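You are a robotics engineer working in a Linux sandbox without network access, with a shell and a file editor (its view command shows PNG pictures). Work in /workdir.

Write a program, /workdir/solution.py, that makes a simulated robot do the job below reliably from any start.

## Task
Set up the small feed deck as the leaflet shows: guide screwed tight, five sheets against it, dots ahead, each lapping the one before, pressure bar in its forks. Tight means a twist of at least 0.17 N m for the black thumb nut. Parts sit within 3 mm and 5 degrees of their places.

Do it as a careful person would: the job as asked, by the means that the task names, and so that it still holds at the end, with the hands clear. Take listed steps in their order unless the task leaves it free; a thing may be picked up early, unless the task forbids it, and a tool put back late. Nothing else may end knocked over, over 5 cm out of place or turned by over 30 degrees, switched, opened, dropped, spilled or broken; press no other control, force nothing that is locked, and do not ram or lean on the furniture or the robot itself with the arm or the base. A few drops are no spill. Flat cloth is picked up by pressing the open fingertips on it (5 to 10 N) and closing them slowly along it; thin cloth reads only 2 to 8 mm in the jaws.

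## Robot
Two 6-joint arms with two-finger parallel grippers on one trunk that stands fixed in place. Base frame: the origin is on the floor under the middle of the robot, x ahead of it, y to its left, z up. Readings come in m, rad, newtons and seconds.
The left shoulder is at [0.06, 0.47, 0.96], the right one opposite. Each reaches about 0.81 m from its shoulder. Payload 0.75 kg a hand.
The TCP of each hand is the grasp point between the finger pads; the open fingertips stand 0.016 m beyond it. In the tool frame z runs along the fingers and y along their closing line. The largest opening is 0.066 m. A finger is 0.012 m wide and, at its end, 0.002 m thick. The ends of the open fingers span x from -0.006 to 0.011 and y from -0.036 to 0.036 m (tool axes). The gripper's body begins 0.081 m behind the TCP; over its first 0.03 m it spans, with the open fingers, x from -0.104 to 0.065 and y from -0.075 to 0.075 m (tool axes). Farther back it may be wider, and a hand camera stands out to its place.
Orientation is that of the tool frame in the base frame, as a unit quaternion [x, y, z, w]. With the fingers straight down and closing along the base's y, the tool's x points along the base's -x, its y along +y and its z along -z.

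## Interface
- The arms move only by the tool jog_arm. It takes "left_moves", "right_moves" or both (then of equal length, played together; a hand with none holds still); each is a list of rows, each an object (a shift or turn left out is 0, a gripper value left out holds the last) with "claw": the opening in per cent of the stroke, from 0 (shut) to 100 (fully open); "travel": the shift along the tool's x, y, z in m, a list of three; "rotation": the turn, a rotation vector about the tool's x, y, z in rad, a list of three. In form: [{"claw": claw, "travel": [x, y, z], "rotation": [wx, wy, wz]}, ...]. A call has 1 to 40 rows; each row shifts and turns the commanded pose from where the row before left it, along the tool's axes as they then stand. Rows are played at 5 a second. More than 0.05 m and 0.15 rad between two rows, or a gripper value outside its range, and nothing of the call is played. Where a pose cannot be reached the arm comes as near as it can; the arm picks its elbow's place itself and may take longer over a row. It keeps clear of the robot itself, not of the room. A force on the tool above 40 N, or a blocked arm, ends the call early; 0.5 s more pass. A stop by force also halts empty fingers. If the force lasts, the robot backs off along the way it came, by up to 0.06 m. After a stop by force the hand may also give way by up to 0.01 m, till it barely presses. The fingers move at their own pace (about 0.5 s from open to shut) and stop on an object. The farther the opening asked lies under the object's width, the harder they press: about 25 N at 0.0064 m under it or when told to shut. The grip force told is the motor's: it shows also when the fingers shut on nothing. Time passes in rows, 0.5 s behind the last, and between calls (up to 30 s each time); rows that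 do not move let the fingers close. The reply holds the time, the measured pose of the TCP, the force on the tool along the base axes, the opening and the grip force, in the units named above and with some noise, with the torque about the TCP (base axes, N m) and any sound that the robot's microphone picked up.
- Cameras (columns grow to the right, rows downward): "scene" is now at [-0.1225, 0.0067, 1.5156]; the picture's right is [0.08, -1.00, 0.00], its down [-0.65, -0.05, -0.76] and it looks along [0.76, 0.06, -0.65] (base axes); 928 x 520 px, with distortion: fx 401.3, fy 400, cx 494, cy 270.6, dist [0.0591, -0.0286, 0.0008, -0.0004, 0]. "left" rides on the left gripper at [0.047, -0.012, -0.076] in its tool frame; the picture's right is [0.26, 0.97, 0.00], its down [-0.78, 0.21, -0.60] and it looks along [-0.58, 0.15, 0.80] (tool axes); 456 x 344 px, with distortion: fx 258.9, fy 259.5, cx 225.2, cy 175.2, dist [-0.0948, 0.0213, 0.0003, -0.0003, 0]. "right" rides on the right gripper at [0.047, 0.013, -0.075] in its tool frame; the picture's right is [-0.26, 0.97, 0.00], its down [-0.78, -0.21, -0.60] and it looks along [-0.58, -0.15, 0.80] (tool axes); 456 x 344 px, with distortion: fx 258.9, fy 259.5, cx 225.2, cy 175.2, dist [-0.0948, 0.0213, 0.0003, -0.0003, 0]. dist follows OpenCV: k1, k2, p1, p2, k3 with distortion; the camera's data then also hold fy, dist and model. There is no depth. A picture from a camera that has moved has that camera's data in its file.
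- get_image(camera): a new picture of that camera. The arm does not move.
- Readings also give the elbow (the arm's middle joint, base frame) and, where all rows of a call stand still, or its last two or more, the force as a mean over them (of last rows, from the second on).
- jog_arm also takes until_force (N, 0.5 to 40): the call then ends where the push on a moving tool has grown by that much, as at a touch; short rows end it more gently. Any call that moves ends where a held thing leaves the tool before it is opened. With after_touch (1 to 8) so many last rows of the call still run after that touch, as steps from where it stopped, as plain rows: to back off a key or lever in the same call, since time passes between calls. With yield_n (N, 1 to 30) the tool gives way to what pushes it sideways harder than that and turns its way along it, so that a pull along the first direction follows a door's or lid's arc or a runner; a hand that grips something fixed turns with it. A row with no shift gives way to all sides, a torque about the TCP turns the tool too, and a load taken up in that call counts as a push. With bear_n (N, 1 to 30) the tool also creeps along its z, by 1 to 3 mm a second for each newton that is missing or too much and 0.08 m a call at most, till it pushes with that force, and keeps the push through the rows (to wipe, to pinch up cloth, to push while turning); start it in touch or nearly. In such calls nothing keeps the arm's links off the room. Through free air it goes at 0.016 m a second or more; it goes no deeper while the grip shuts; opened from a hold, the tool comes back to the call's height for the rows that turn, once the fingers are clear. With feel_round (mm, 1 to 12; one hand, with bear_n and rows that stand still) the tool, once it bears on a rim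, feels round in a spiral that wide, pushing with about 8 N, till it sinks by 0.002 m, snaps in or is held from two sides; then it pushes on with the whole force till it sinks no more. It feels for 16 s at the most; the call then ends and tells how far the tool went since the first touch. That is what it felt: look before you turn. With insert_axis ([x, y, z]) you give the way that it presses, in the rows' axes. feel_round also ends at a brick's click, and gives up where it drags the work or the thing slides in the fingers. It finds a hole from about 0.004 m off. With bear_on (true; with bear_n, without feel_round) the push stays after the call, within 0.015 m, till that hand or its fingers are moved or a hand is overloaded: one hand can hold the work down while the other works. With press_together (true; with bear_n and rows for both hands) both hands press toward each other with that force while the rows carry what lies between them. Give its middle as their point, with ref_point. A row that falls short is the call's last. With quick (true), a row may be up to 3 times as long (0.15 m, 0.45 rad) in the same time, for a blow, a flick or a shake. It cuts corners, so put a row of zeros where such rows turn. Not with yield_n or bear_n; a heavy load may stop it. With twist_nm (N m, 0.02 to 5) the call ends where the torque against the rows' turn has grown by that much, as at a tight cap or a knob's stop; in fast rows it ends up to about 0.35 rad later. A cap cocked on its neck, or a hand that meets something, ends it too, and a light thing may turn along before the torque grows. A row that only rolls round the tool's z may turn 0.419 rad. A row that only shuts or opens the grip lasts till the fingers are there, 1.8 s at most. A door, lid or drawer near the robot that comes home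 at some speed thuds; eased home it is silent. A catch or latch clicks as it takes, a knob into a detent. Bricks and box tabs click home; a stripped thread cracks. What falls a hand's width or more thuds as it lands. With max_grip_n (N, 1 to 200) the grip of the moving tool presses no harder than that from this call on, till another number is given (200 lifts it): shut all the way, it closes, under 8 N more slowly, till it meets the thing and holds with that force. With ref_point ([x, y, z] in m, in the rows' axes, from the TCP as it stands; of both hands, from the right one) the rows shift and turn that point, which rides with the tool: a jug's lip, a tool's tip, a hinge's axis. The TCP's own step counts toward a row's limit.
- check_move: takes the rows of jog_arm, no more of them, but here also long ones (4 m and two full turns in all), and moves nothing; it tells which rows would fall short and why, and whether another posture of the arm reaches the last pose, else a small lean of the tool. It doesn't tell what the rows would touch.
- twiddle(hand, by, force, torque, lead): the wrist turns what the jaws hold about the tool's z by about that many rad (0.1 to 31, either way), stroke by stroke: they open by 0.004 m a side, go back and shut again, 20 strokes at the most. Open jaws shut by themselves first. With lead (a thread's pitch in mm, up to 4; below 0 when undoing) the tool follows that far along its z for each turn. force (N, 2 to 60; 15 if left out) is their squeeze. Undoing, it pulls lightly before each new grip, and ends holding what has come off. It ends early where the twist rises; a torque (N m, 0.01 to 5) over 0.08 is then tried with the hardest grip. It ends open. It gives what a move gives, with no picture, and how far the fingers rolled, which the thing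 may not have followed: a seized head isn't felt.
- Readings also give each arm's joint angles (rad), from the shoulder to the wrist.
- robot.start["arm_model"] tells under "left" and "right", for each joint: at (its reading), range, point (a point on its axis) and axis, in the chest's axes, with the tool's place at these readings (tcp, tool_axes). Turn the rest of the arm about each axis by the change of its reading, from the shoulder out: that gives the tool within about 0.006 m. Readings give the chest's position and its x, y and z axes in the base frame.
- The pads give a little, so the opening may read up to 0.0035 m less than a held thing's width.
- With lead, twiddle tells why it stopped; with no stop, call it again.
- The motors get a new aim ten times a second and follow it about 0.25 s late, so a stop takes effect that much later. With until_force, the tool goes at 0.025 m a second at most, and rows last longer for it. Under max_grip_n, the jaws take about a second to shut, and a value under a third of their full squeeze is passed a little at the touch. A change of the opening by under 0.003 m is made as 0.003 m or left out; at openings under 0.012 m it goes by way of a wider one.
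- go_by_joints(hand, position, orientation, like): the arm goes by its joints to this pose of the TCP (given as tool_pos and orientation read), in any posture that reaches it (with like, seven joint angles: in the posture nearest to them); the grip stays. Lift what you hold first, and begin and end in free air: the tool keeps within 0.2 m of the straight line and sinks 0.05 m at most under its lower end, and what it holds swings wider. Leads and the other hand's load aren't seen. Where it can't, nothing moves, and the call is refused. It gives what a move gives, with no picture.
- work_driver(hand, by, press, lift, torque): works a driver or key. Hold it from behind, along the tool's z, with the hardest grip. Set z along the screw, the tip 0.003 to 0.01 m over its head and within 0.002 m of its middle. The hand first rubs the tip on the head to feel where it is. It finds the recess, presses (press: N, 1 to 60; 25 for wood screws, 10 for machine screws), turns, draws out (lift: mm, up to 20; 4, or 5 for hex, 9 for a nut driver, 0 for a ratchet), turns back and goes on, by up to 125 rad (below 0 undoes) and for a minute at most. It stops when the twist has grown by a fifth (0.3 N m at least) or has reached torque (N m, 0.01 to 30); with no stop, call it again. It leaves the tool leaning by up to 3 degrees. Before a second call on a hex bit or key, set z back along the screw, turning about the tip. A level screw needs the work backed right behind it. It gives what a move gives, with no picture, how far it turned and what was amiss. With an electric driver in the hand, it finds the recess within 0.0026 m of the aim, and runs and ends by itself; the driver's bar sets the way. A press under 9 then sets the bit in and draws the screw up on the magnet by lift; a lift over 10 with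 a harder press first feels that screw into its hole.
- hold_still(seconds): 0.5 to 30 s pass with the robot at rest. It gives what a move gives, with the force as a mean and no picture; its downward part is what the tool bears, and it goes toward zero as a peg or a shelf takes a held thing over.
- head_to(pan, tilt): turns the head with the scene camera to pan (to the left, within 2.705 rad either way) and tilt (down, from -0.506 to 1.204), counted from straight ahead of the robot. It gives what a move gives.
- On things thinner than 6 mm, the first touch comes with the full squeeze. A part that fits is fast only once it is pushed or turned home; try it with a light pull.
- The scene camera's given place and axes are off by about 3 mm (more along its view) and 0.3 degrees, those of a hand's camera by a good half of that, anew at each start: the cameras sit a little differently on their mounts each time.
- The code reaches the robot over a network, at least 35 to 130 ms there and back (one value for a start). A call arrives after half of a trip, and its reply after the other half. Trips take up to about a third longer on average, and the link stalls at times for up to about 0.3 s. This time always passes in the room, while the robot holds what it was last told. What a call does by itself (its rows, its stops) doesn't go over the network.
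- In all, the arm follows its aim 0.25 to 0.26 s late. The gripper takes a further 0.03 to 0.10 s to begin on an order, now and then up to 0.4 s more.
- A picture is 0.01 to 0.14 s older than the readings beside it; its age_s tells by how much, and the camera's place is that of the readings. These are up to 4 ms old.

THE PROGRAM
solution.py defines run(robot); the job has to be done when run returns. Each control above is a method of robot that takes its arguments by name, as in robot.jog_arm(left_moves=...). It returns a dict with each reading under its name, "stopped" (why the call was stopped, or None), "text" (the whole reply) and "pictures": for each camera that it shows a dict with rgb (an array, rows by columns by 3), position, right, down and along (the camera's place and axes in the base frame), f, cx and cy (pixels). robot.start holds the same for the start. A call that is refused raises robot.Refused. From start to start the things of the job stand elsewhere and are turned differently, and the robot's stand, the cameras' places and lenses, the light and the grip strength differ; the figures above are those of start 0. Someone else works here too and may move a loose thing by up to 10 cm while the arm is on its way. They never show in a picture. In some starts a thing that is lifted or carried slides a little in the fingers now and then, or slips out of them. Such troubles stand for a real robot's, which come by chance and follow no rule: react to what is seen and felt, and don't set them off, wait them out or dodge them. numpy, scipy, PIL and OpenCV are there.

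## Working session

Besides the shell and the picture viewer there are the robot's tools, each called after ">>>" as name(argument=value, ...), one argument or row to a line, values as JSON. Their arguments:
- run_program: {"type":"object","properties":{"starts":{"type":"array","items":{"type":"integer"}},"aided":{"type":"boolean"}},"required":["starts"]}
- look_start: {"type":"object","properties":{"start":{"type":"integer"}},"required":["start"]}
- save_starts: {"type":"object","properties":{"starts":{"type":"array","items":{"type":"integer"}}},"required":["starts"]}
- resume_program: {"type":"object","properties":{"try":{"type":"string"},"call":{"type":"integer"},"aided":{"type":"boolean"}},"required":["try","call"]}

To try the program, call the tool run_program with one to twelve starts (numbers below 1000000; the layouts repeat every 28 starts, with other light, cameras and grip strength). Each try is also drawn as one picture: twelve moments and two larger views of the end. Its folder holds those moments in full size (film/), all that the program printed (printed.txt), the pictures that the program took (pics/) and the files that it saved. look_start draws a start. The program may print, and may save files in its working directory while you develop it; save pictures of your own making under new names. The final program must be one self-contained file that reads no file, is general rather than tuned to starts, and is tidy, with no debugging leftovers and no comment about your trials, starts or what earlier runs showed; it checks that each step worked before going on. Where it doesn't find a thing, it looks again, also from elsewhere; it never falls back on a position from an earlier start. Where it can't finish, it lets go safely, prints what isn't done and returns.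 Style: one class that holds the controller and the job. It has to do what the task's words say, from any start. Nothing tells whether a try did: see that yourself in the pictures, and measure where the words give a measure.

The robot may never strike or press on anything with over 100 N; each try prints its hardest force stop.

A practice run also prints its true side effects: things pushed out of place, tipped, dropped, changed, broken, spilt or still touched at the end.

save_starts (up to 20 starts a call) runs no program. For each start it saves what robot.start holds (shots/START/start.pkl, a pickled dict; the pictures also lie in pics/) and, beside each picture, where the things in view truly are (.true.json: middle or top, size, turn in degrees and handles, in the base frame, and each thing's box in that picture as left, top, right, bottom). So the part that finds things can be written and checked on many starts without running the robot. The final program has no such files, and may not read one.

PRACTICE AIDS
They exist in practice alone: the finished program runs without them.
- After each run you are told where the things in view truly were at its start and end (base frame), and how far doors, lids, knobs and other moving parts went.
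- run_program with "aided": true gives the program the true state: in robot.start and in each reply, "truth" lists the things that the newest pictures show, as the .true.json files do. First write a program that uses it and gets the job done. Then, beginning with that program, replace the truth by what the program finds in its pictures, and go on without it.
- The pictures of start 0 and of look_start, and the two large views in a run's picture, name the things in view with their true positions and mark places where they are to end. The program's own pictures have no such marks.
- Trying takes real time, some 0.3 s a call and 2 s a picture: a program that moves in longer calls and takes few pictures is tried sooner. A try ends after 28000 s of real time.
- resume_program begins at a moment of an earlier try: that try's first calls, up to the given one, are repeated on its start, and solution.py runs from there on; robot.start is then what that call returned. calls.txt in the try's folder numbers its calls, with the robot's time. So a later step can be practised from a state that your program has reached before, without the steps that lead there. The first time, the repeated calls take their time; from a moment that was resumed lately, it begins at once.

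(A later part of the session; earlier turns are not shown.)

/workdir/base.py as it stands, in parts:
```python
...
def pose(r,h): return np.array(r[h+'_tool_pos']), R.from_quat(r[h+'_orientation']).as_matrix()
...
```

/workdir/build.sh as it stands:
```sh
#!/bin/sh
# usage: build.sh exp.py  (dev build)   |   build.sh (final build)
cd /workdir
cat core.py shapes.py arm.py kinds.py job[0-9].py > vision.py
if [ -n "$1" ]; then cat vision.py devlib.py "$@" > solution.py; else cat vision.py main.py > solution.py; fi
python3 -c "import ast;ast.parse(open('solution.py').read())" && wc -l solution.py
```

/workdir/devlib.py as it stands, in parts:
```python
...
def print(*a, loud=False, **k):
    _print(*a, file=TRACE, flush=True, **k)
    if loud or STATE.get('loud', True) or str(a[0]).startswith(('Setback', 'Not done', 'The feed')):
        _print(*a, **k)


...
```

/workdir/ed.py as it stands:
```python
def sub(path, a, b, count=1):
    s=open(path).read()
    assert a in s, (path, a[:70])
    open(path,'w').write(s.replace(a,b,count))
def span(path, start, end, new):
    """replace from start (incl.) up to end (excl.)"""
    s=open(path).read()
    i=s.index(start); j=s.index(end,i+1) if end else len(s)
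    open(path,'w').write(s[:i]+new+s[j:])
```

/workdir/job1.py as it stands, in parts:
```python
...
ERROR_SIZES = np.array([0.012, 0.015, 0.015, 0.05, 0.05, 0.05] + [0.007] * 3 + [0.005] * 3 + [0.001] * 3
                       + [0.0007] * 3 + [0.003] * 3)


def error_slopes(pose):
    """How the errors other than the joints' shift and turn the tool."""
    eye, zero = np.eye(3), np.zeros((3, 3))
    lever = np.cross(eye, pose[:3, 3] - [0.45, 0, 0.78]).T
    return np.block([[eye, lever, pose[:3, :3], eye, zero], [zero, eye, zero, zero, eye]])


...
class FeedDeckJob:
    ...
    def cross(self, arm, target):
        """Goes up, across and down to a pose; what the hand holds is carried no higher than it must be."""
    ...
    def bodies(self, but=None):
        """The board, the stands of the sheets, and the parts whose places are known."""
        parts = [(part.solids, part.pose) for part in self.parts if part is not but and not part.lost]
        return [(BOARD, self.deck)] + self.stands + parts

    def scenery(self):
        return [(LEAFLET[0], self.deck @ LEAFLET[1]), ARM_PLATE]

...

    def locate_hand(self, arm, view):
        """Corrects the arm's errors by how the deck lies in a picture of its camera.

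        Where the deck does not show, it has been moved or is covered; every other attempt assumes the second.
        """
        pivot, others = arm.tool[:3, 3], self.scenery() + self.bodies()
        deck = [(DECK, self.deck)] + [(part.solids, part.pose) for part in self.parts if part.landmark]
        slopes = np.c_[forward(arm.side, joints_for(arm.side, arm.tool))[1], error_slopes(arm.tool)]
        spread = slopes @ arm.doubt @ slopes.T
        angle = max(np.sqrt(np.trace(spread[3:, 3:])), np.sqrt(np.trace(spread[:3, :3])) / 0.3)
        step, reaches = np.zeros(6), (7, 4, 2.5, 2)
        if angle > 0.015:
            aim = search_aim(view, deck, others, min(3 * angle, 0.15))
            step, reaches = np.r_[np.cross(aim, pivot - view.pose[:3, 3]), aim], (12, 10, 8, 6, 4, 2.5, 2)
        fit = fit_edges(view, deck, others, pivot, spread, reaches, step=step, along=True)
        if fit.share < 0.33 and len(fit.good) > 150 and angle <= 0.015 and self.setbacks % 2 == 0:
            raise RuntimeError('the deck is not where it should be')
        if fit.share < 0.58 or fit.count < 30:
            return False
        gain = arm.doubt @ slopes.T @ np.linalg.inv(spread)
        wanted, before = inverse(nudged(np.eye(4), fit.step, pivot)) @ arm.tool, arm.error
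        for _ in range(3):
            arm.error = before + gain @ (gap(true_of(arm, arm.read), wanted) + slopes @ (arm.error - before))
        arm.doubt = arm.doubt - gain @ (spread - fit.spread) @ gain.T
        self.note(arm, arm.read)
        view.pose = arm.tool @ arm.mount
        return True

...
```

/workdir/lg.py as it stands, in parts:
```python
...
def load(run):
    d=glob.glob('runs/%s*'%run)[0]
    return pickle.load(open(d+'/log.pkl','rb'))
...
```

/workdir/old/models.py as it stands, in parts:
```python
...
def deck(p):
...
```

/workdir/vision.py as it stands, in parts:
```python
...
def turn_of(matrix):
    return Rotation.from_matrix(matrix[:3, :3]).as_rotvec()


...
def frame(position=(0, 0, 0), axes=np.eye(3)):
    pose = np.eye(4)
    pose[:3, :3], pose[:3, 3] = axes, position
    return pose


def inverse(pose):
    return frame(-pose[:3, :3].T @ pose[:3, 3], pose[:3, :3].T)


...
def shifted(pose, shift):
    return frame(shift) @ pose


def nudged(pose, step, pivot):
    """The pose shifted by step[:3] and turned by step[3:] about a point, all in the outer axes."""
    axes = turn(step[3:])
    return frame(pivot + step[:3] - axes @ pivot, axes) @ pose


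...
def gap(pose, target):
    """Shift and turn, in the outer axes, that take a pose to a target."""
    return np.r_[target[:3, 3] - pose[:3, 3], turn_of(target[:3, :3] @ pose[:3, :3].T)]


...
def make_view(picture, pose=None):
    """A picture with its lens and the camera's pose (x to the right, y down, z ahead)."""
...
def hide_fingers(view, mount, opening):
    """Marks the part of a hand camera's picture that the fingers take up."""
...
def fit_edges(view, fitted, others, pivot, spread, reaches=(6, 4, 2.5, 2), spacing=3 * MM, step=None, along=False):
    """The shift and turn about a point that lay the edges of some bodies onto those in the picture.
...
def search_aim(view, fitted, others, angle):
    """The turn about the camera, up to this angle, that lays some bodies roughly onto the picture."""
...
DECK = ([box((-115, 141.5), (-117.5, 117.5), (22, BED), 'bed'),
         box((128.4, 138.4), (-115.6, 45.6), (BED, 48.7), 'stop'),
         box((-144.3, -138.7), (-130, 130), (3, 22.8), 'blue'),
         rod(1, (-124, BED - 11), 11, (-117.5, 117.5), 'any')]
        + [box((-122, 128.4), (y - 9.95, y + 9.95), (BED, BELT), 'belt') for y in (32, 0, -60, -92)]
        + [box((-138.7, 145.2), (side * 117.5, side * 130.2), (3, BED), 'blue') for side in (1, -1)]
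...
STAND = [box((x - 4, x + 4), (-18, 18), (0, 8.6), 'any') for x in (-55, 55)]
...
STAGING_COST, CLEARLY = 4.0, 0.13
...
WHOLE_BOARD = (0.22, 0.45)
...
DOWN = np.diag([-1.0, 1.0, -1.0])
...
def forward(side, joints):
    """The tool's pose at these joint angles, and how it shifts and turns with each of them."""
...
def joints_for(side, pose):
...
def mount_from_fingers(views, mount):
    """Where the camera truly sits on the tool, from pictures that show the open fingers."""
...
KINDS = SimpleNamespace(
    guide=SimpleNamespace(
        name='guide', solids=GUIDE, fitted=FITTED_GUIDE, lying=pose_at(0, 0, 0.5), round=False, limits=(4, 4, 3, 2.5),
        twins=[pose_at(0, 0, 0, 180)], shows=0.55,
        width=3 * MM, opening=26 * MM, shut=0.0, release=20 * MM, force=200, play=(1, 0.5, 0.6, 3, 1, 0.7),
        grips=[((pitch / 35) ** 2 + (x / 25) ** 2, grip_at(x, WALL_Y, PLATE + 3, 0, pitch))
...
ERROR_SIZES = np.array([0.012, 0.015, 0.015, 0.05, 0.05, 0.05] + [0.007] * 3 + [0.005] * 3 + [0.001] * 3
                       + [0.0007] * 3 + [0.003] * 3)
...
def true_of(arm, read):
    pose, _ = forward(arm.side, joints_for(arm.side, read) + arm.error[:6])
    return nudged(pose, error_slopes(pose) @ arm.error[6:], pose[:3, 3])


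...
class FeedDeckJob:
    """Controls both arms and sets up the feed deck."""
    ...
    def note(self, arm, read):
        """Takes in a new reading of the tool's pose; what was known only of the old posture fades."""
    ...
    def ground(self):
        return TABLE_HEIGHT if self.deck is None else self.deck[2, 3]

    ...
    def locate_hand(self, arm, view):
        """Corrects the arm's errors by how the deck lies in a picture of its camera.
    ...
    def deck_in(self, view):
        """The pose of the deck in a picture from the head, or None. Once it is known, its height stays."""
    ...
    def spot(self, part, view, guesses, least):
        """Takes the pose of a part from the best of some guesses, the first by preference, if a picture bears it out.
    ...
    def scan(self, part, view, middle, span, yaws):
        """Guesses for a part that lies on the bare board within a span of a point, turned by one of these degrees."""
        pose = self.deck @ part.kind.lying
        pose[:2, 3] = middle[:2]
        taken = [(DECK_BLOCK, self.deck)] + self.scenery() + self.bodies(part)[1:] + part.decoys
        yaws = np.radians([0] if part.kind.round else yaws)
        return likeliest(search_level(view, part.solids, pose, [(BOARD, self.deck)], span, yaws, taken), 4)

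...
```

```bash
cd /workdir && grep -v "steer " runs/064_start146/trace.txt | cut -c1-200 | sed -n 1,140p | grep -v "pic 0 scene fit [SBN]"; cat > solution.py <<'EOF'
def run(robot):
    s = robot.start
    print({k: s[k] for k in ('right_tool_pos', 'right_orientation', 'right_gripper_width', 'right_wrist_force')})
    for cam in ('scene', 'right'):
        r = robot.get_image(camera=cam)
        for t in r['truth']:
            if 'guide' in t['name'] or t['name'] == 'small feed deck':
                print(cam, {k: t[k] for k in ('name', 'centre', 'yaw', 'tilt')})
EOF
```

```text
#### step 0 finding the deck and the parts
      pic 0 scene fit DECK share 0.86 n 1292 step [ 4.6 -2.7 -8.3  0.  -0.   0.3]
      pic 0 scene fit DECK share 0.70 n 1045 step [-6.6 -2.7 -8.6  0.  -0.   0.3]
      pic 0 scene fit DECK share 0.64 n 945 step [ 1.4 -2.9 -8.7 -0.  -0.   0.3]
      pic 0 scene fit GUIDE share 0.74 n 427 step [ 1.2  2.5 -0.6 -0.1  0.3 -0.5]
      pic 0 scene fit GUIDE share 0.45 n 259 step [ 0.2  2.4 -0.7 -0.1  0.2 -0.3]
      pic 0 scene fit GUIDE share 0.41 n 235 step [ 4.9  2.8  0.2 -0.1  0.2 -0.3]
      pic 0 scene fit GUIDE share 0.34 n 193 step [ 2.1  2.8 -0.  -0.2 -0.  -0.3]
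      pic 0 scene fit GUIDE share 0.59 n 360 step [ 1.   0.7 -1.1  0.8  0.3  1.1]
      pic 0 scene fit GUIDE share 0.76 n 435 step [ 0.3  0.  -0.  -0.   0.   0.1]
  [8-9] travel 
  [11-12] travel 
  [14-15] travel 
  [17-18] travel 
      pic 1 left fit DECK share 0.80 n 1310 step [-3.3 -1.   4.8 -0.7  1.4  2. ]
      pic 2 left fit DECK share 0.87 n 1508 step [ 0.2  1.  -0.3 -0.2 -0.1  0.1]
      pic 3 left fit DECK share 0.88 n 1325 step [-0.3  0.3  0.1  0.1  0.1  0.1]
      pic 4 left fit DECK share 0.91 n 1481 step [-0.5 -0.5  0.4  0.1 -0.   0. ]
  [20-22] travel 
  [24-25] travel 
  [27-28] travel 
  [30-31] travel 
      pic 5 right fit DECK share 0.87 n 1435 step [-4.3 -0.9  4.9  1.1  0.9  3.6]
      pic 6 right fit DECK share 0.92 n 1386 step [-1.5 -1.   0.3 -0.2 -0.1  0. ]
      pic 7 right fit DECK share 0.92 n 1397 step [-0.  -0.2 -0.2  0.1  0.1  0. ]
      pic 8 right fit DECK share 0.86 n 1391 step [ 0.1  0.8  0.4 -0.  -0.  -0.1]
deck [ 396.79 -139.85  731.7     0.      0.      0.29]
   sheet None [116.41 331.7    9.43   0.16  -0.17   1.05]
   sheet None [116.72 247.84   8.88   0.05  -0.24  -1.91]
   sheet None [-63.54 273.64   9.24   0.07  -0.21  -0.89]
   sheet None [-63.47 357.66   9.28   0.12  -0.08   1.06]
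   sheet None [-63.89 189.61   9.41   0.03  -0.25   1.87]
   bar None [  25.33 -347.96   21.5    -0.     -0.01   -0.61]
   guide None [  -3.48 -196.12   -0.01   -0.02    0.05   -0.34]
   nut None [-141.67 -188.91    0.      0.02    0.03    0.  ]
   nut None [  99.93 -288.56   -0.      0.01    0.02    0.  ]
== checkpoint 1 at call 33, t 84
#### step 1 the guide on its studs
  [33-33] lies_at False guide [  -3.48 -196.12   -0.01   -0.02    0.05   -0.34] err [ -2.5   1.1  -0.5   0.    0.1 -90.   -0.1]
  [33-33] plan right cost 0.0 staged False grip [  2. -26.  22.   0. 180.   0.] end [ 2.4 78.5 37.   0.   0.   0. ]
  [33-34] travel 
      pic 9 right fit DECK share 0.79 n 22 step [ 0.1  0.2  1.1 -0.1 -0.1  0. ]
      pic 9 right fit GUIDE share 0.74 n 139 step [-2.4  1.1  0.2 -0.1  0.2  0.4]
      pic 9 right fit GUIDE share 0.51 n 93 step [ 2.8 -0.7 -3.  -2.7 -0.8  1.2]
      pic 9 right fit GUIDE share 0.58 n 90 step [-0.   3.3 -0.1 -1.7  0.  -0.1]
      pic 9 right fit GUIDE share 0.73 n 138 step [-0.   0.  -0.  -0.   0.1 -0. ]
  [35-35] recognise True guide [  -5.91 -195.     -0.02   -0.02    0.13    0.06] err [ -0.1   0.   -0.5   0.    0.1 -90.    0.3]
  [36-37] settle True [-0.07  0.69 -1.76 -0.11  0.06  0.42]
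      pic 10 right fit GUIDE share 0.62 n 73 step [0.  0.2 0.3 0.  0.1 0. ]
      pic 11 right fit GUIDE share 0.55 n 61 step [-0.3 -0.1 -0.1  0.  -0.1 -0. ]
  [40-43] settle True [-0.39 -0.39  0.91  0.14  0.16  0.08]
         held 45 guide err [  0.5  -0.2   0.1   1.    0.4 -90.    0.3] w 2.3 z 26
  [33-45] pick 
         held 46 guide err [ -0.6  -0.8  -1.    1.    0.8 -90.    0.1] w 2.3 z 65
  [45-46] travel 
      pic 12 right fit DECK share 0.99 n 273 step [ 0.2 -0.2  0.2  0.1  0.   0.1]
      pic 12 right fit GUIDE share 0.90 n 36 step [-0.  -0.5  0.1  0.2 -0.7 -0.1]
      pic 12 right fit GUIDE share 0.90 n 36 step [-0.1 -0.4  1.3 -0.7 -1.1 -0.1]
  [46-47] check_hold None held [-0.19 75.67 64.95 -0.33 -0.14 -0.26] w 2.3 F [1.6, 0.7, 0.9]
         held 48 guide err [ -0.2   0.3  -0.7   0.    0.1 -89.    0.8] w 2.3 z 60
         held 49 guide err [ -0.6  -0.2  -0.6   0.    0.3 -90.   -0. ] w 2.3 z 62
  [47-49] settle False [ 0.42 -1.38 -1.04  0.26 -0.14 -0.31]
         held 50 guide err [ -0.3   0.1  -1.3   0.    0.9 -90.   -0.2] w 2.3 z 62
         held 51 guide err [ -0.3  -0.3  -1.4   0.    0.5 -90.    0.1] w 2.3 z 60
  [49-51] settle False [ 1.11 -0.28 -0.24  0.38 -0.25 -0.19]
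         held 52 guide err [ -0.6  -0.1  -1.2   1.    0.2 -89.    0.4] w 2.3 z 57
         held 53 guide err [ -0.9  -0.4  -1.3   0.    0.2 -89.    0.3] w 2.3 z 59
  [51-53] settle False [ 0.83  0.91  1.27  0.15 -0.15  0.04]
         held 54 guide err [ -0.6   0.1  -1.2   1.    0.3 -90.    0.3] w 2.3 z 55
  [53-54] settle True [-0.36 -0.52 -0.22 -0.2   0.18  0.05]
  [47-54] lower True held [ 1.94 77.9  54.7  -0.2   0.18  0.05] w 2.3 F [1.5, 0.8, 0.8]
         held 55 guide err [ -0.7  -0.4  -1.    0.    0.1 -89.    0.3] w 2.3 z 53
  [55-55] settle True [-0.27 -0.12  0.48  0.04 -0.03  0.06]
  [55-55] lower True held [ 2.11 78.4  53.5   0.04 -0.03  0.06] w 2.3 F [3.4, 3.5, -1.2]
         held 56 guide err [ -0.5   0.   -1.5   0.    0.3 -89.    0.4] w 2.3 z 52
  [56-56] settle True [-0.56 -0.51  0.6  -0.17 -0.27  0.06]
  [56-56] lower True held [ 1.92 77.92 52.02 -0.17 -0.27  0.06] w 2.3 F [2.6, 4.0, -0.7]
         held 57 guide err [ -0.3  -0.3  -0.5   0.    0.5 -89.    0.6] w 2.3 z 51
         held 58 guide err [ -0.2   0.3  -1.4   1.    0.1 -90.    0.1] w 2.3 z 48
         held 59 guide err [ -0.5   0.   -1.4   1.    0.1 -90.    0.1] w 2.3 z 48
  [57-59] settle False [-0.59 -0.53 -2.11  0.05 -0.03 -0.16]
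  [57-59] lower True held [ 1.89 78.   47.91  0.05 -0.03 -0.16] w 2.3 F [-0.7, -1.1, -2.0]
  [59-59] settle True [-0.59 -0.53  0.89  0.05 -0.03 -0.16]
  [59-59] lower True held [ 1.89 78.   47.91  0.05 -0.03 -0.16] w 2.3 F [-0.7, -1.1, -2.0]
         held 60 guide err [ -0.3  -0.4  -0.8   0.    0.3 -90.    0. ] w 2.3 z 44
  [59-60] settle True [-0.91 -1.13  0.2   0.18 -0.25 -0.25]
         held 61 guide err [ -0.2   0.2  -0.8   0.    0.7 -90.    0. ] w 2.3 z 42
```

>>> resume_program(
  try="063_start146",
  call=70,
  aided=true,
)

```text
start 146: the program ran to its end; ended at 202 s after 2 calls; force stops 0; side effects: fd guide is still touched; picture: runs/065_start146/film.png
truly, at the start (base frame, m): small feed deck middle [0.394, -0.141, 0.774], turned -90.0 degrees; aluminium guide middle [0.389, -0.336, 0.746], turned -90.0 degrees; small tag sheet middle [0.328, 0.048, 0.746], turned 2.0 degrees; small tag sheet middle [0.328, 0.132, 0.746], turned -1.0 degrees; small tag sheet middle [0.327, 0.216, 0.746], turned 1.0 degrees; small tag sheet middle [0.508, 0.107, 0.746], turned -2.0 degrees; small tag sheet middle [0.508, 0.191, 0.746], turned 1.0 degrees; pressure bar middle [0.42, -0.49, 0.758], turned 0.0 degrees; black thumb nut middle [0.252, -0.331, 0.743], turned 13.0 degrees; black thumb nut middle [0.495, -0.43, 0.743], turned -151.0 degrees; feed deck board middle [0.499, -0.141, 0.742], turned -90.0 degrees; feed deck leaflet middle [0.674, -0.14, 0.869], turned -90.0 degrees
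truly, at the end (base frame, m): small feed deck middle [0.394, -0.141, 0.774], turned -90.0 degrees; aluminium guide middle [0.426, -0.063, 0.802], turned -89.0 degrees; small tag sheet middle [0.328, 0.048, 0.746], turned 2.0 degrees; small tag sheet middle [0.328, 0.132, 0.746], turned -1.0 degrees; small tag sheet middle [0.327, 0.216, 0.746], turned 1.0 degrees; small tag sheet middle [0.508, 0.107, 0.746], turned -2.0 degrees; small tag sheet middle [0.508, 0.191, 0.746], turned 1.0 degrees; pressure bar middle [0.42, -0.49, 0.758], turned 0.0 degrees; black thumb nut middle [0.252, -0.331, 0.743], turned 13.0 degrees; black thumb nut middle [0.495, -0.43, 0.743], turned -151.0 degrees; feed deck board middle [0.499, -0.141, 0.742], turned -90.0 degrees; feed deck leaflet middle [0.674, -0.14, 0.869], turned -90.0 degrees
{'right_tool_pos': [0.4286, -0.0882, 0.8149], 'right_orientation': [-0.038, 0.999, 0.013, -0.011], 'right_gripper_width': 0.0023, 'right_wrist_force': [4.7, 3.0, 5.8]}
scene {'name': 'small feed deck', 'centre': [0.394, -0.141, 0.774], 'yaw': -90.0, 'tilt': 0}
scene {'name': 'aluminium guide', 'centre': [0.426, -0.063, 0.802], 'yaw': -89.0, 'tilt': 2}
right {'name': 'small feed deck', 'centre': [0.394, -0.141, 0.774], 'yaw': -90.0, 'tilt': 0}
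right {'name': 'aluminium guide', 'centre': [0.426, -0.063, 0.802], 'yaw': -89.0, 'tilt': 2}
```

```bash
cd /workdir && cat runs/063_start146/pics/029_right.json; echo; cat > rp.py <<'EOF'
import sys,json,glob,os,numpy as np,cv2
import vision as V
from vision import *
np.set_printoptions(suppress=True,precision=1,linewidth=200)
def pic(path):
    d=json.load(open(path[:-4]+'.json')); d['rgb']=cv2.imread(path)[:,:,::-1].copy(); return d
def mm(p): return np.r_[p[:3,3]*1000,np.degrees(turn_of(p))]
_f=V.fit_edges
def fe(view,fitted,others,pivot,spread,*a,**k):
    r=_f(view,fitted,others,pivot,spread,*a,**k)
    if VERB[0]: print('    fit n=%d solids share %.2f n %d step %s'%(len(fitted[0][0]),r.share,r.count,np.r_[r.step[:3]*1000,np.degrees(r.step[3:])]))
    LAST[:]=[r]
    return r
VERB=[True];LAST=[]
V.fit_edges=fe
class R: pass
def job_for(run):
    job=FeedDeckJob.__new__(FeedDeckJob); job.deck=None; job.parts=[]; job.stands=[]; job.setbacks=0; job.chance=np.random.default_rng(0); job.arms=[]
    return job
if __name__=='__main__':
    run=sys.argv[1]
    job=job_for(run)
    for p in sorted(glob.glob('runs/%s/pics/*_scene.png'%run))[1:4]:
        v=make_view(pic(p)); d=job.deck_in(v); print(p,mm(d))
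        if job.deck is None: job.deck=d
EOF
python3 rp.py 063_start146
```

```text
{"position": [0.2507, -0.2249, 1.0009], "right": [-0.4774, 0.8787, 0.0028], "down": [0.7106, 0.3841, 0.5896], "along": [0.5169, 0.2835, -0.8078], "f": 258.9, "cx": 225.2, "cy": 175.2, "fy": 259.5, "dist": [-0.0948, 0.0213, 0.0003, -0.0003, 0], "model": "radial", "age_s": 0.032}
    fit n=19 solids share 0.87 n 1298 step [ 4.7 -2.7 -8.8  0.  -0.   0.3]
    fit n=19 solids share 0.71 n 1061 step [-6.5 -2.7 -8.8  0.  -0.   0.3]
    fit n=19 solids share 0.64 n 942 step [ 1.7 -3.  -9.2 -0.  -0.   0.2]
runs/063_start146/pics/010_scene.png [ 396.9 -139.9  731.2    0.     0.     0.3]
    fit n=19 solids share 0.87 n 1305 step [-0. -0. -0.  0. -0.  0.]
    fit n=19 solids share 0.87 n 1305 step [-0.3 -1.8 -0.   0.  -0.   0.3]
    fit n=19 solids share 0.72 n 1080 step [-11.6  -1.8  -0.    0.   -0.    0.3]
    fit n=19 solids share 0.64 n 944 step [-3.3 -2.  -0.   0.  -0.   0.2]
runs/063_start146/pics/049_scene.png [ 396.8 -140.   731.2    0.     0.     0.3]
    fit n=19 solids share 0.88 n 1311 step [-0. -0. -0.  0. -0.  0.]
    fit n=19 solids share 0.88 n 1312 step [-0.3 -1.8 -0.   0.  -0.   0.3]
    fit n=19 solids share 0.72 n 1079 step [-11.6  -1.7  -0.    0.   -0.    0.3]
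    fit n=19 solids share 0.64 n 951 step [-3.3 -2.  -0.   0.  -0.   0.2]
runs/063_start146/pics/051_scene.png [ 396.8 -140.   731.2    0.     0.     0.3]
```

```bash
cd /workdir && cat > rp2.py <<'EOF'
from rp import *
import pickle
def survey(run, upto=4):
    P='runs/%s/pics/'%run
    job=job_for(run)
    scenes=sorted(glob.glob(P+'*_scene.png'))
    VERB[0]=False
    head=make_view(pic(scenes[1])); job.deck=job.deck_in(head)
    for kind, count in ((KINDS.sheet, 5), (KINDS.bar, 1), (KINDS.guide, 1), (KINDS.nut, 2)):
        for _ in range(count):
            part = SimpleNamespace(kind=kind, solids=kind.solids, pose=None, home=None, goal=None, task=None,
                                   lost=True, elusive=False, placed=False, landmark=False, turns=0.0, decoys=[], bad_grips=[], drags=[])
            job.parts.append(part)
            job.spot(part, head, job.scan(part, head, job.deck[:3, 3], WHOLE_BOARD, (0, -4, 4)), kind.shows + CLEARLY)
    job.stands = [(STAND, frame([*part.pose[:2, 3], job.ground()], job.deck[:3, :3])) for part in job.parts if part.kind is KINDS.sheet and not part.lost]
    VERB[0]=True
    return job
def mount_of(name):
    s=-1 if name=='left' else 1
    ax=np.array([[-0.26*s,0.97,0],[-0.78,-0.21*s,-0.60],[-0.58,-0.15*s,0.80]]).T
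    return frame([0.047,0.013 if s>0 else -0.012,-0.075 if s>0 else -0.076],Rotation.from_matrix(ax).as_matrix())
def new_arm(name,side,mount):
    read=frame([0.3,0,1],DOWN)
    return SimpleNamespace(name=name, side=side, read=read, aim=read, tool=read, given_mount=mount, mount=mount,width=0.066,
                parked=False, aim_known=False, held=None, grip=None, grip_width=None, origin=None,
                lead=np.zeros(6), error=np.zeros(len(ERROR_SIZES)), doubt=np.diag(ERROR_SIZES ** 2))
def see(job,arm,path):
    view=make_view(pic(path))
    job.note(arm, view.pose @ inverse(arm.given_mount)); view.pose=arm.tool@arm.mount; hide_fingers(view,arm.mount,arm.width)
    ok=job.locate_hand(arm,view)
    print(path[-14:],ok,'tool-read',mm(arm.tool)[:3]-mm(arm.read)[:3],'base',arm.error[6:9]*1000)
    return view
if __name__=='__main__':
    run=sys.argv[1]
    job=survey(run)
    for p in job.parts: print(p.kind.name,mm(inverse(job.deck)@p.pose) if not p.lost else None)
    ck=pickle.load(open('runs/064_start146/ck_1.pkl','rb'))[1]
    arm=new_arm('right',1,ck['arms'][1].given_mount); job.arms=[arm]
    files=sorted(glob.glob('runs/%s/pics/*_right.png'%run))[1:]
    arm.mount=mount_from_fingers([make_view(pic(f)) for f in files[:4]],arm.given_mount)
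    for f in files[:11]: see(job,arm,f)
EOF
python3 rp2.py 063_start146
```

```text
sheet [117.2 248.    9.    0.1  -0.2  -1.8]
sheet [-63.3 273.8   9.4   0.1  -0.3  -0.9]
sheet [116.7 331.8   9.6   0.1  -0.2   1. ]
sheet [-63.6 357.8   9.4   0.1  -0.2   1.1]
sheet [-63.7 189.6   9.5  -0.   -0.2   1.8]
bar [  25.7 -347.3   21.5   -0.    -0.    -1.3]
guide [  -3.5 -196.2   -0.    -0.    -0.    -0.3]
nut [-141.1 -189.2    0.     0.     0.     0. ]
nut [ 100.5 -288.7   -0.     0.     0.     0. ]
    fit n=19 solids share 0.60 n 1014 step [24.1  1.8  4.8  0.9  0.2  3.5]
/029_right.png True tool-read [-24.1  -0.5  -4.8] base [-18.    1.   -2.6]
    fit n=19 solids share 0.65 n 1021 step [ 1.8  0.1  0.9  0.3  0.3 -0. ]
/033_right.png True tool-read [-27.4   0.9  -6.2] base [-20.    2.6  -3.5]
    fit n=19 solids share 0.54 n 933 step [1.2 0.2 1.1 0.2 0.3 0.2]
/037_right.png False tool-read [-25.5   0.3  -5.2] base [-20.    2.6  -3.5]
    fit n=19 solids share 0.64 n 1045 step [ 0.8 -1.5 -0.4 -0.2  0.3 -0. ]
/040_right.png True tool-read [-24.7   1.6  -4.4] base [-22.    2.   -3.3]
    fit n=19 solids share 0.74 n 20 step [ 0.1  1.6  2.1 -0.2 -0.1 -0. ]
/043_right.png False tool-read [-27.2   2.3  -4.6] base [-22.    2.   -3.3]
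    fit n=19 solids share 0.48 n 397 step [-1.1  1.1 -0.8  0.2  0.1  0. ]
/054_right.png False tool-read [-26.7   0.9  -5.1] base [-22.    2.   -3.3]
    fit n=19 solids share 0.58 n 702 step [ 0.2  0.7 -0.1  0.1  0.  -0. ]
/056_right.png True tool-read [-27.5   0.5  -4.9] base [-22.8   1.6  -3.7]
    fit n=19 solids share 0.51 n 433 step [-1.4  0.7 -0.5  0.1  0.1  0. ]
/059_right.png False tool-read [-26.8   0.3  -5.1] base [-22.8   1.6  -3.7]
    fit n=19 solids share 0.53 n 569 step [ 0.1  0.6 -0.4  0.1  0.1  0. ]
/062_right.png False tool-read [-26.7   0.3  -5.1] base [-22.8   1.6  -3.7]
    fit n=19 solids share 0.52 n 14 step [-0.1  1.1  1.  -0.  -0.  -0. ]
/064_right.png False tool-read [-27.3   1.5  -4.7] base [-22.8   1.6  -3.7]
    fit n=19 solids share 1.00 n 12 step [-0.   0.2  0.1  0.   0.  -0. ]
/066_right.png False tool-read [-27.4   1.8  -4.6] base [-22.8   1.6  -3.7]
```

```bash
cd /workdir; nproc; python3 - <<'EOF'
import glob,re,numpy as np
S=[]
for d in sorted(glob.glob('runs/0[456]*')):
    try: L=open(d+'/trace.txt').read()
    except: continue
    if 'step 0 finding' not in L: continue
    L=L.split('== checkpoint 1')[0]
    s=[float(x) for x in re.findall(r'pic \d+ (?:left|right) fit DECK share (\S+)',L)]
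    if len(s)==8: S.append(s)
    else: print(d,s)
S=np.array(S);print(len(S));print(np.percentile(S,[0,2,10,50],axis=0).round(2)); print(np.sort(S.reshape(-1,4).mean(1))[:10])
EOF
ls -d runs/*/pics | wc -l
```

```text
2
63
[[0.58 0.84 0.76 0.78 0.81 0.82 0.8  0.81]
 [0.71 0.86 0.79 0.78 0.81 0.84 0.81 0.82]
 [0.74 0.87 0.81 0.8  0.82 0.87 0.87 0.84]
 [0.8  0.89 0.89 0.86 0.85 0.92 0.91 0.88]]
[0.785  0.805  0.8075 0.8225 0.825  0.8275 0.83   0.8325 0.835  0.835 ]
149
```

```bash
cd /workdir && cat > cb.py <<'EOF'
"""calibration benchmark: python3 cb.py METHOD SCALE N"""
import os; os.environ['OMP_NUM_THREADS']='1'; os.environ['OPENBLAS_NUM_THREADS']='1'
import sys,glob,pickle,copy,time,numpy as np,cv2
cv2.setNumThreads(1)
import vision as V
from vision import *
np.set_printoptions(suppress=True,precision=2,linewidth=200)
def data():
    if os.path.exists('cb.pkl'): return pickle.load(open('cb.pkl','rb'))
    D=[];seen=set()
    for d in sorted(glob.glob('runs/0[456]*'),reverse=True):
        try:
            L=pickle.load(open(d+'/log.pkl','rb')); ck=pickle.load(open(d+'/ck_1.pkl','rb'))[1]
        except Exception: continue
        s=d.split('start')[1]
        if s in seen or [e['cam'] for e in L[:9]]!=['scene']+['left']*4+['right']*4: continue
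        seen.add(s)
        parts=[(p.kind.name,p.pose,p.lost) for p in ck['parts']]
        for i,a in enumerate(ck['arms']):
            D.append(dict(name=d[5:]+a.name[0],deck=ck['deck'],parts=parts,stands=[p for _,p in ck['stands']],side=a.side,given=a.given_mount,mount=a.mount,
                          pics=[e['picture'] for e in L[1+4*i:5+4*i]],truth=[nudged(np.eye(4),e['fits'][0]['step'],e['fits'][0]['pivot']) for e in L[1+4*i:5+4*i]],
                          poses=[e['fits'][0]['pose'] for e in L[1+4*i:5+4*i]]))
    pickle.dump(D,open('cb.pkl','wb')); return D
SH=[]
_f=V.fit_edges
def make(c,rng,scale):
    job=FeedDeckJob.__new__(FeedDeckJob); job.deck=c['deck']; job.setbacks=0
    job.parts=[SimpleNamespace(kind=getattr(KINDS,n),solids=getattr(KINDS,n).solids,pose=p,lost=l,landmark=False) for n,p,l in c['parts']]
    job.stands=[(STAND,p) for p in c['stands']]
    read=frame([0.3,0,1],DOWN)
    arm=SimpleNamespace(name='x',side=c['side'],read=read,aim=read,tool=read,given_mount=c['given'],mount=c['mount'],width=0.066,held=None,
                        error=np.zeros(len(ERROR_SIZES)),doubt=np.diag(ERROR_SIZES**2))
    job.arms=[arm]
    fake=SimpleNamespace(side=c['side'],error=rng.normal(size=len(ERROR_SIZES))*ERROR_SIZES*scale)
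    shots=[make_view(p) for p in c['pics']]
    true=[inverse(t)@p for t,p in zip(c['truth'],c['poses'])]
    for v,t in zip(shots,true):
        if scale: v.pose=true_of(fake,t@inverse(c['mount']))@c['given']
    return job,arm,shots,true
def plain(job,arm,shots):
    seen=0
    for view in shots:
        job.note(arm,view.pose@inverse(arm.given_mount)); view.pose=arm.tool@arm.mount; hide_fingers(view,arm.mount,arm.width)
        seen+=bool(job.locate_hand(arm,view))
    return seen>=3
def one(args):
    i,method,scale=args
    c=D[i%len(D)]; rng=np.random.default_rng(i)
    job,arm,shots,true=make(c,rng,scale)
    off=gap(shots[0].pose,true[0])
    t=time.process_time()
    try: ok=globals()[method](job,arm,shots)
    except RuntimeError as e: ok=False
    e=np.linalg.norm(gap(arm.tool@arm.mount,true[-1])[:3])*1000
    return c['name'],i,ok,e,np.linalg.norm(off[:3])*1000,np.degrees(np.linalg.norm(off[3:])),time.process_time()-t
if os.path.exists('cbm.py'): exec(open('cbm.py').read())
D=data()
if __name__=='__main__':
    from multiprocessing import Pool
    n=int(sys.argv[3]) if len(sys.argv)>3 else len(D)
    R=Pool(2).map(one,[(i,sys.argv[1],float(sys.argv[2])) for i in range(n)],4)
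    print(len(D),'cases; offsets mm/deg pct',np.percentile([r[4] for r in R],[50,90,100]),np.percentile([r[5] for r in R],[50,90,100]),'cpu %.1f'%np.mean([r[6] for r in R]))
    print('refused',sum(not r[2] for r in R),'wrong',sum(r[2] and r[3]>2.5 for r in R),'of',n)
    for r in R:
        if not r[2] or r[3]>2.5: print('  %s %d ok %s err %.1f off %.0f mm %.1f deg'%r[:6])
EOF
./build.sh >/dev/null; time python3 cb.py plain 0; time python3 cb.py plain 0.8
```

```text
128 cases; offsets mm/deg pct [ 6.61 11.81 29.32] [3.35 5.19 7.2 ] cpu 2.7
refused 0 wrong 0 of 128
128 cases; offsets mm/deg pct [12.77 20.89 28.14] [3.85 5.97 7.9 ] cpu 2.5
refused 0 wrong 8 of 128
  062_start134r 5 ok True err 44.2 off 18 mm 2.1 deg
  062_start125l 22 ok True err 17.5 off 25 mm 3.3 deg
  061_start12l 34 ok True err 16.8 off 10 mm 2.6 deg
  060_start5r 37 ok True err 45.3 off 28 mm 1.7 deg
  060_start10r 39 ok True err 44.7 off 21 mm 2.9 deg
  050_start122r 43 ok True err 26.1 off 15 mm 5.0 deg
  044_start52l 90 ok True err 24.3 off 5 mm 1.6 deg
  043_start40l 108 ok True err 16.8 off 23 mm 4.5 deg
real	3m21.784s
user	5m43.983s
sys	0m3.907s

real	2m54.581s
user	5m24.333s
sys	0m3.157s
```

```bash
cd /workdir && python3 - <<'EOF'
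from ed import *
span('job1.py',"    def locate_hand(self, arm, view):","        if fit.share < 0.33",'''    def match_deck(self, view, pivot, spread, angle):
        """Lays the deck onto a picture from a camera whose aim is in doubt by this angle.

        Most of its edges run along the feed and fit as well when shifted that way, so in much doubt shifts are tried too.
        """
        deck = [(DECK, self.deck)] + [(part.solids, part.pose) for part in self.parts if part.landmark]
        others = self.scenery() + self.bodies()
        if angle <= SURE_AIM:
            return fit_edges(view, deck, others, pivot, spread, (7, 4, 2.5, 2), along=True)
        fits = []
        for shift in np.outer([0, -0.015, 0.015, -0.03, 0.03], self.deck[:3, 0]):
            moved, rest = ([(solids, shifted(pose, shift)) for solids, pose in group] for group in (deck, others))
            aim = search_aim(view, moved, rest, min(3 * angle, 0.15))
            step = np.r_[shift + np.cross(aim, pivot + shift - view.pose[:3, 3]), aim]
            fits.append(fit_edges(view, deck, others, pivot, spread, (12, 10, 8, 6, 4, 2.5, 2), step=step, along=True))
            if fits[-1].share > 0.85:
                break
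        return max(fits, key=lambda fit: fit.share)

    def locate_hand(self, arm, view):
        """Corrects the arm's errors by how the deck lies in a picture of its camera.

        Where the deck does not show, it has been moved or is covered; every other attempt assumes the second.
        """
        pivot = arm.tool[:3, 3]
        slopes = np.c_[forward(arm.side, joints_for(arm.side, arm.tool))[1], error_slopes(arm.tool)]
        spread = slopes @ arm.doubt @ slopes.T
        angle = max(np.sqrt(np.trace(spread[3:, 3:])), np.sqrt(np.trace(spread[:3, :3])) / 0.3)
        fit = self.match_deck(view, pivot, spread, angle)
''')
sub('job1.py',"angle <= 0.015 and","angle <= SURE_AIM and")
sub('job1.py',"""+ [0.0007] * 3 + [0.003] * 3)
""","""+ [0.0007] * 3 + [0.003] * 3)
SURE_AIM = 0.015
""")
EOF
./build.sh; time python3 cb.py plain 0.8
```

```text
1888 solution.py
128 cases; offsets mm/deg pct [12.77 20.89 28.14] [3.85 5.97 7.9 ] cpu 4.4
refused 0 wrong 1 of 128
  044_start52l 90 ok True err 24.3 off 5 mm 1.6 deg
real	4m54.739s
user	9m20.045s
sys	0m7.889s
```

```bash
cd /workdir && cat > cb1.py <<'EOF'
from cb import *
def fe(view,fitted,others,pivot,spread,*a,**k):
    r=_f(view,fitted,others,pivot,spread,*a,**k)
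    print('    share %.2f n %d step %s from %s'%(r.share,r.count,np.r_[r.step[:3]*1000,np.degrees(r.step[3:])], k.get('step') if k.get('step') is None else np.r_[k['step'][:3]*1000,np.degrees(k['step'][3:])]))
    return r
import cb
_f=cb._f
V.fit_edges=fe
i=int(sys.argv[1]); c=D[i%len(D)]
job,arm,shots,true=make(c,np.random.default_rng(i),float(sys.argv[2]))
print(gap(true[0],shots[0].pose)*[1000,1000,1000,57,57,57])
print(one((i,'plain',float(sys.argv[2]))))
cv2.imwrite('v/a.png',np.hstack([p['rgb'][:,:,::-1] for p in c['pics']]))
EOF
python3 cb1.py 90 0.8
```

```text
[ 3.72 -1.43  2.21 -1.54 -0.01 -0.07]
    share 0.78 n 1277 step [26.6  -3.74  6.26 -1.06 -1.53  0.67] from [ 5.94 -1.78  3.38 -2.37 -3.16  2.5 ]
    share 0.58 n 903 step [-4.32 -3.99  5.9  -1.04 -1.27  0.58] from [-10.54  -2.62   2.27  -2.4   -2.29   2.06]
    share 0.78 n 1278 step [26.61 -3.74  6.27 -1.05 -1.53  0.66] from [19.58 -1.82  3.66 -1.7  -3.    0.65]
    share 0.55 n 848 step [-14.26  -3.69   5.81  -1.13  -0.98   0.43] from [-25.42  -2.29   1.3   -1.7   -3.     0.65]
    share 0.76 n 1233 step [25.62 -3.91  6.37 -1.   -1.65  0.74] from [30.15 -3.28  1.54 -1.78 -0.4  -0.68]
    share 0.67 n 1148 step [ 2.92 -0.36  2.16 -0.57  0.76  0.17] from None
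    share 0.55 n 948 step [ 0.75 -0.68  0.57 -0.09  0.21 -0.51] from None
    share 0.63 n 1042 step [-0.38  3.92 -2.13  0.48  0.42 -0.  ] from None
('044_start52l', 90, True, np.float64(24.327760060867053), np.float64(4.562588500066531), np.float64(1.5520094540374296), 6.69317399)
```

View /workdir/v/a.png

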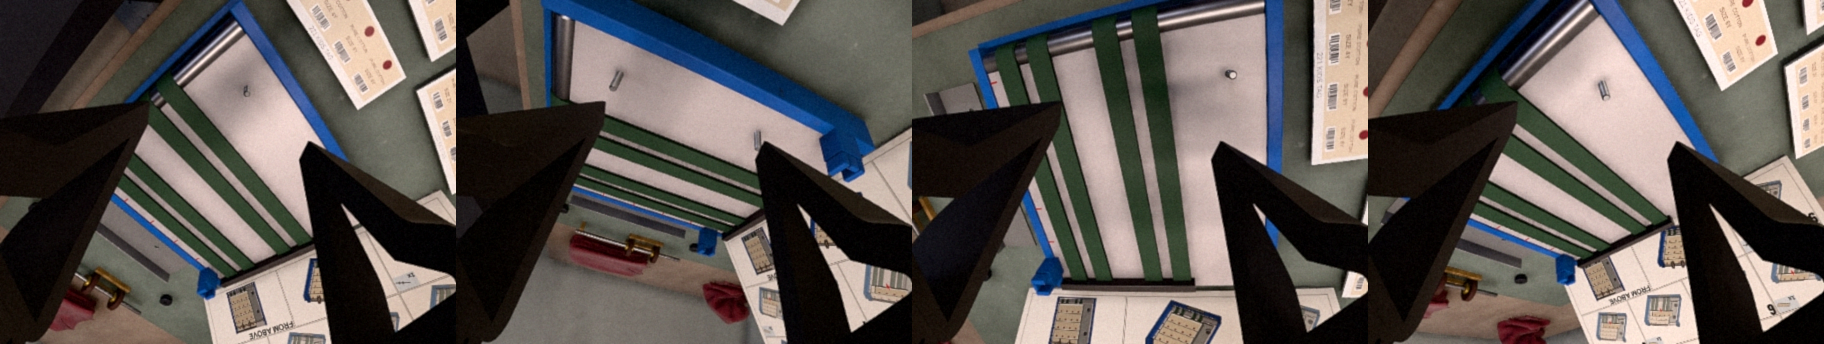

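```bash
cd /workdir && ls runs/063_start138/pics/*.png | xargs -n1 basename | head -75 | tr '\n' ' '; grep -n "get_image" runs/063_start138/calls.txt | head -70 | awk '{print $1, $2}' | tr '\n' ';'
```

```text
000_left.png 000_right.png 000_scene.png 010_scene.png 014_left.png 017_left.png 021_left.png 024_left.png 030_right.png 033_right.png 037_right.png 040_right.png 043_right.png 045_right.png 047_right.png 060_scene.png 062_scene.png 065_left.png 069_right.png 072_right.png 076_left.png 078_left.png 082_right.png 085_right.png 089_scene.png 091_scene.png 094_left.png 098_right.png 100_right.png 104_left.png 106_left.png 110_right.png 112_right.png 116_scene.png 118_scene.png 121_left.png 125_right.png 127_right.png 131_left.png 133_left.png 136_right.png 139_right.png 143_scene.png 145_scene.png 148_left.png 150_left.png 153_left.png 156_left.png 158_left.png 167_left.png 191_left.png 194_right.png 196_right.png 198_right.png 204_right.png 206_right.png 222_left.png 225_left.png 279_left.png 282_right.png 284_right.png 286_right.png 292_right.png 294_right.png 306_left.png 308_left.png 365_left.png 368_left.png 370_left.png 372_left.png 380_left.png 386_left.png 398_left.png 400_left.png 402_left.png 8:8 11.0;11:11 46.5;14:14 49.8;17:17 53.9;20:20 57.5;24:24 70.5;27:27 73.8;30:30 77.9;33:33 81.5;35:35 87.3;37:37 89.8;39:39 91.4;49:49 107.1;51:51 112.1;53:53 146.7;56:56 184.7;58:58 194.1;61:61 206.9;63:63 214.4;66:66 226.0;68:68 237.2;71:71 271.5;73:73 276.3;75:75 310.9;78:78 348.9;80:80 361.7;83:83 377.4;85:85 386.0;88:88 399.0;90:90 410.9;93:93 445.1;95:95 450.0;97:97 482.4;100:100 520.5;102:102 533.0;105:105 548.5;107:107 555.9;110:110 569.2;112:112 580.5;115:115 614.7;117:117 620.2;119:119 654.8;121:121 686.9;123:123 691.4;126:126 695.1;128:128 696.7;137:137 706.0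;160:160 743.1;163:163 752.9;165:165 754.7;167:167 756.0;173:173 764.9;175:175 766.2;190:190 806.0;192:192 813.6;243:243 1009.8;246:246 1018.9;248:248 1020.5;250:250 1021.8;255:255 1029.7;257:257 1030.9;269:269 1050.0;271:271 1057.3;325:325 1260.2;327:327 1271.5;329:329 1273.9;331:331 1275.2;339:339 1286.9;345:345 1291.6;357:357 1304.0;xargs: basename: terminated by signal 13
```

```bash
cd /workdir && python3 -c "
import cv2,numpy as np
P='runs/063_start138/pics/'
n=['065_left','094_left','121_left','148_left','150_left','153_left']
im=[cv2.imread(P+k+'.png') for k in n]
for i,k in zip(im,n): cv2.putText(i,k,(5,20),0,0.7,(0,255,255),2)
s=cv2.imread(P+'060_scene.png')[130:330,330:650]
s=cv2.resize(s,(1368,855),interpolation=cv2.INTER_CUBIC)[100:700]
cv2.imwrite('v/a.png',np.vstack([s]+[np.hstack(im[i:i+3]) for i in range(0,6,3)]))
"
```

```text
(no output)
```

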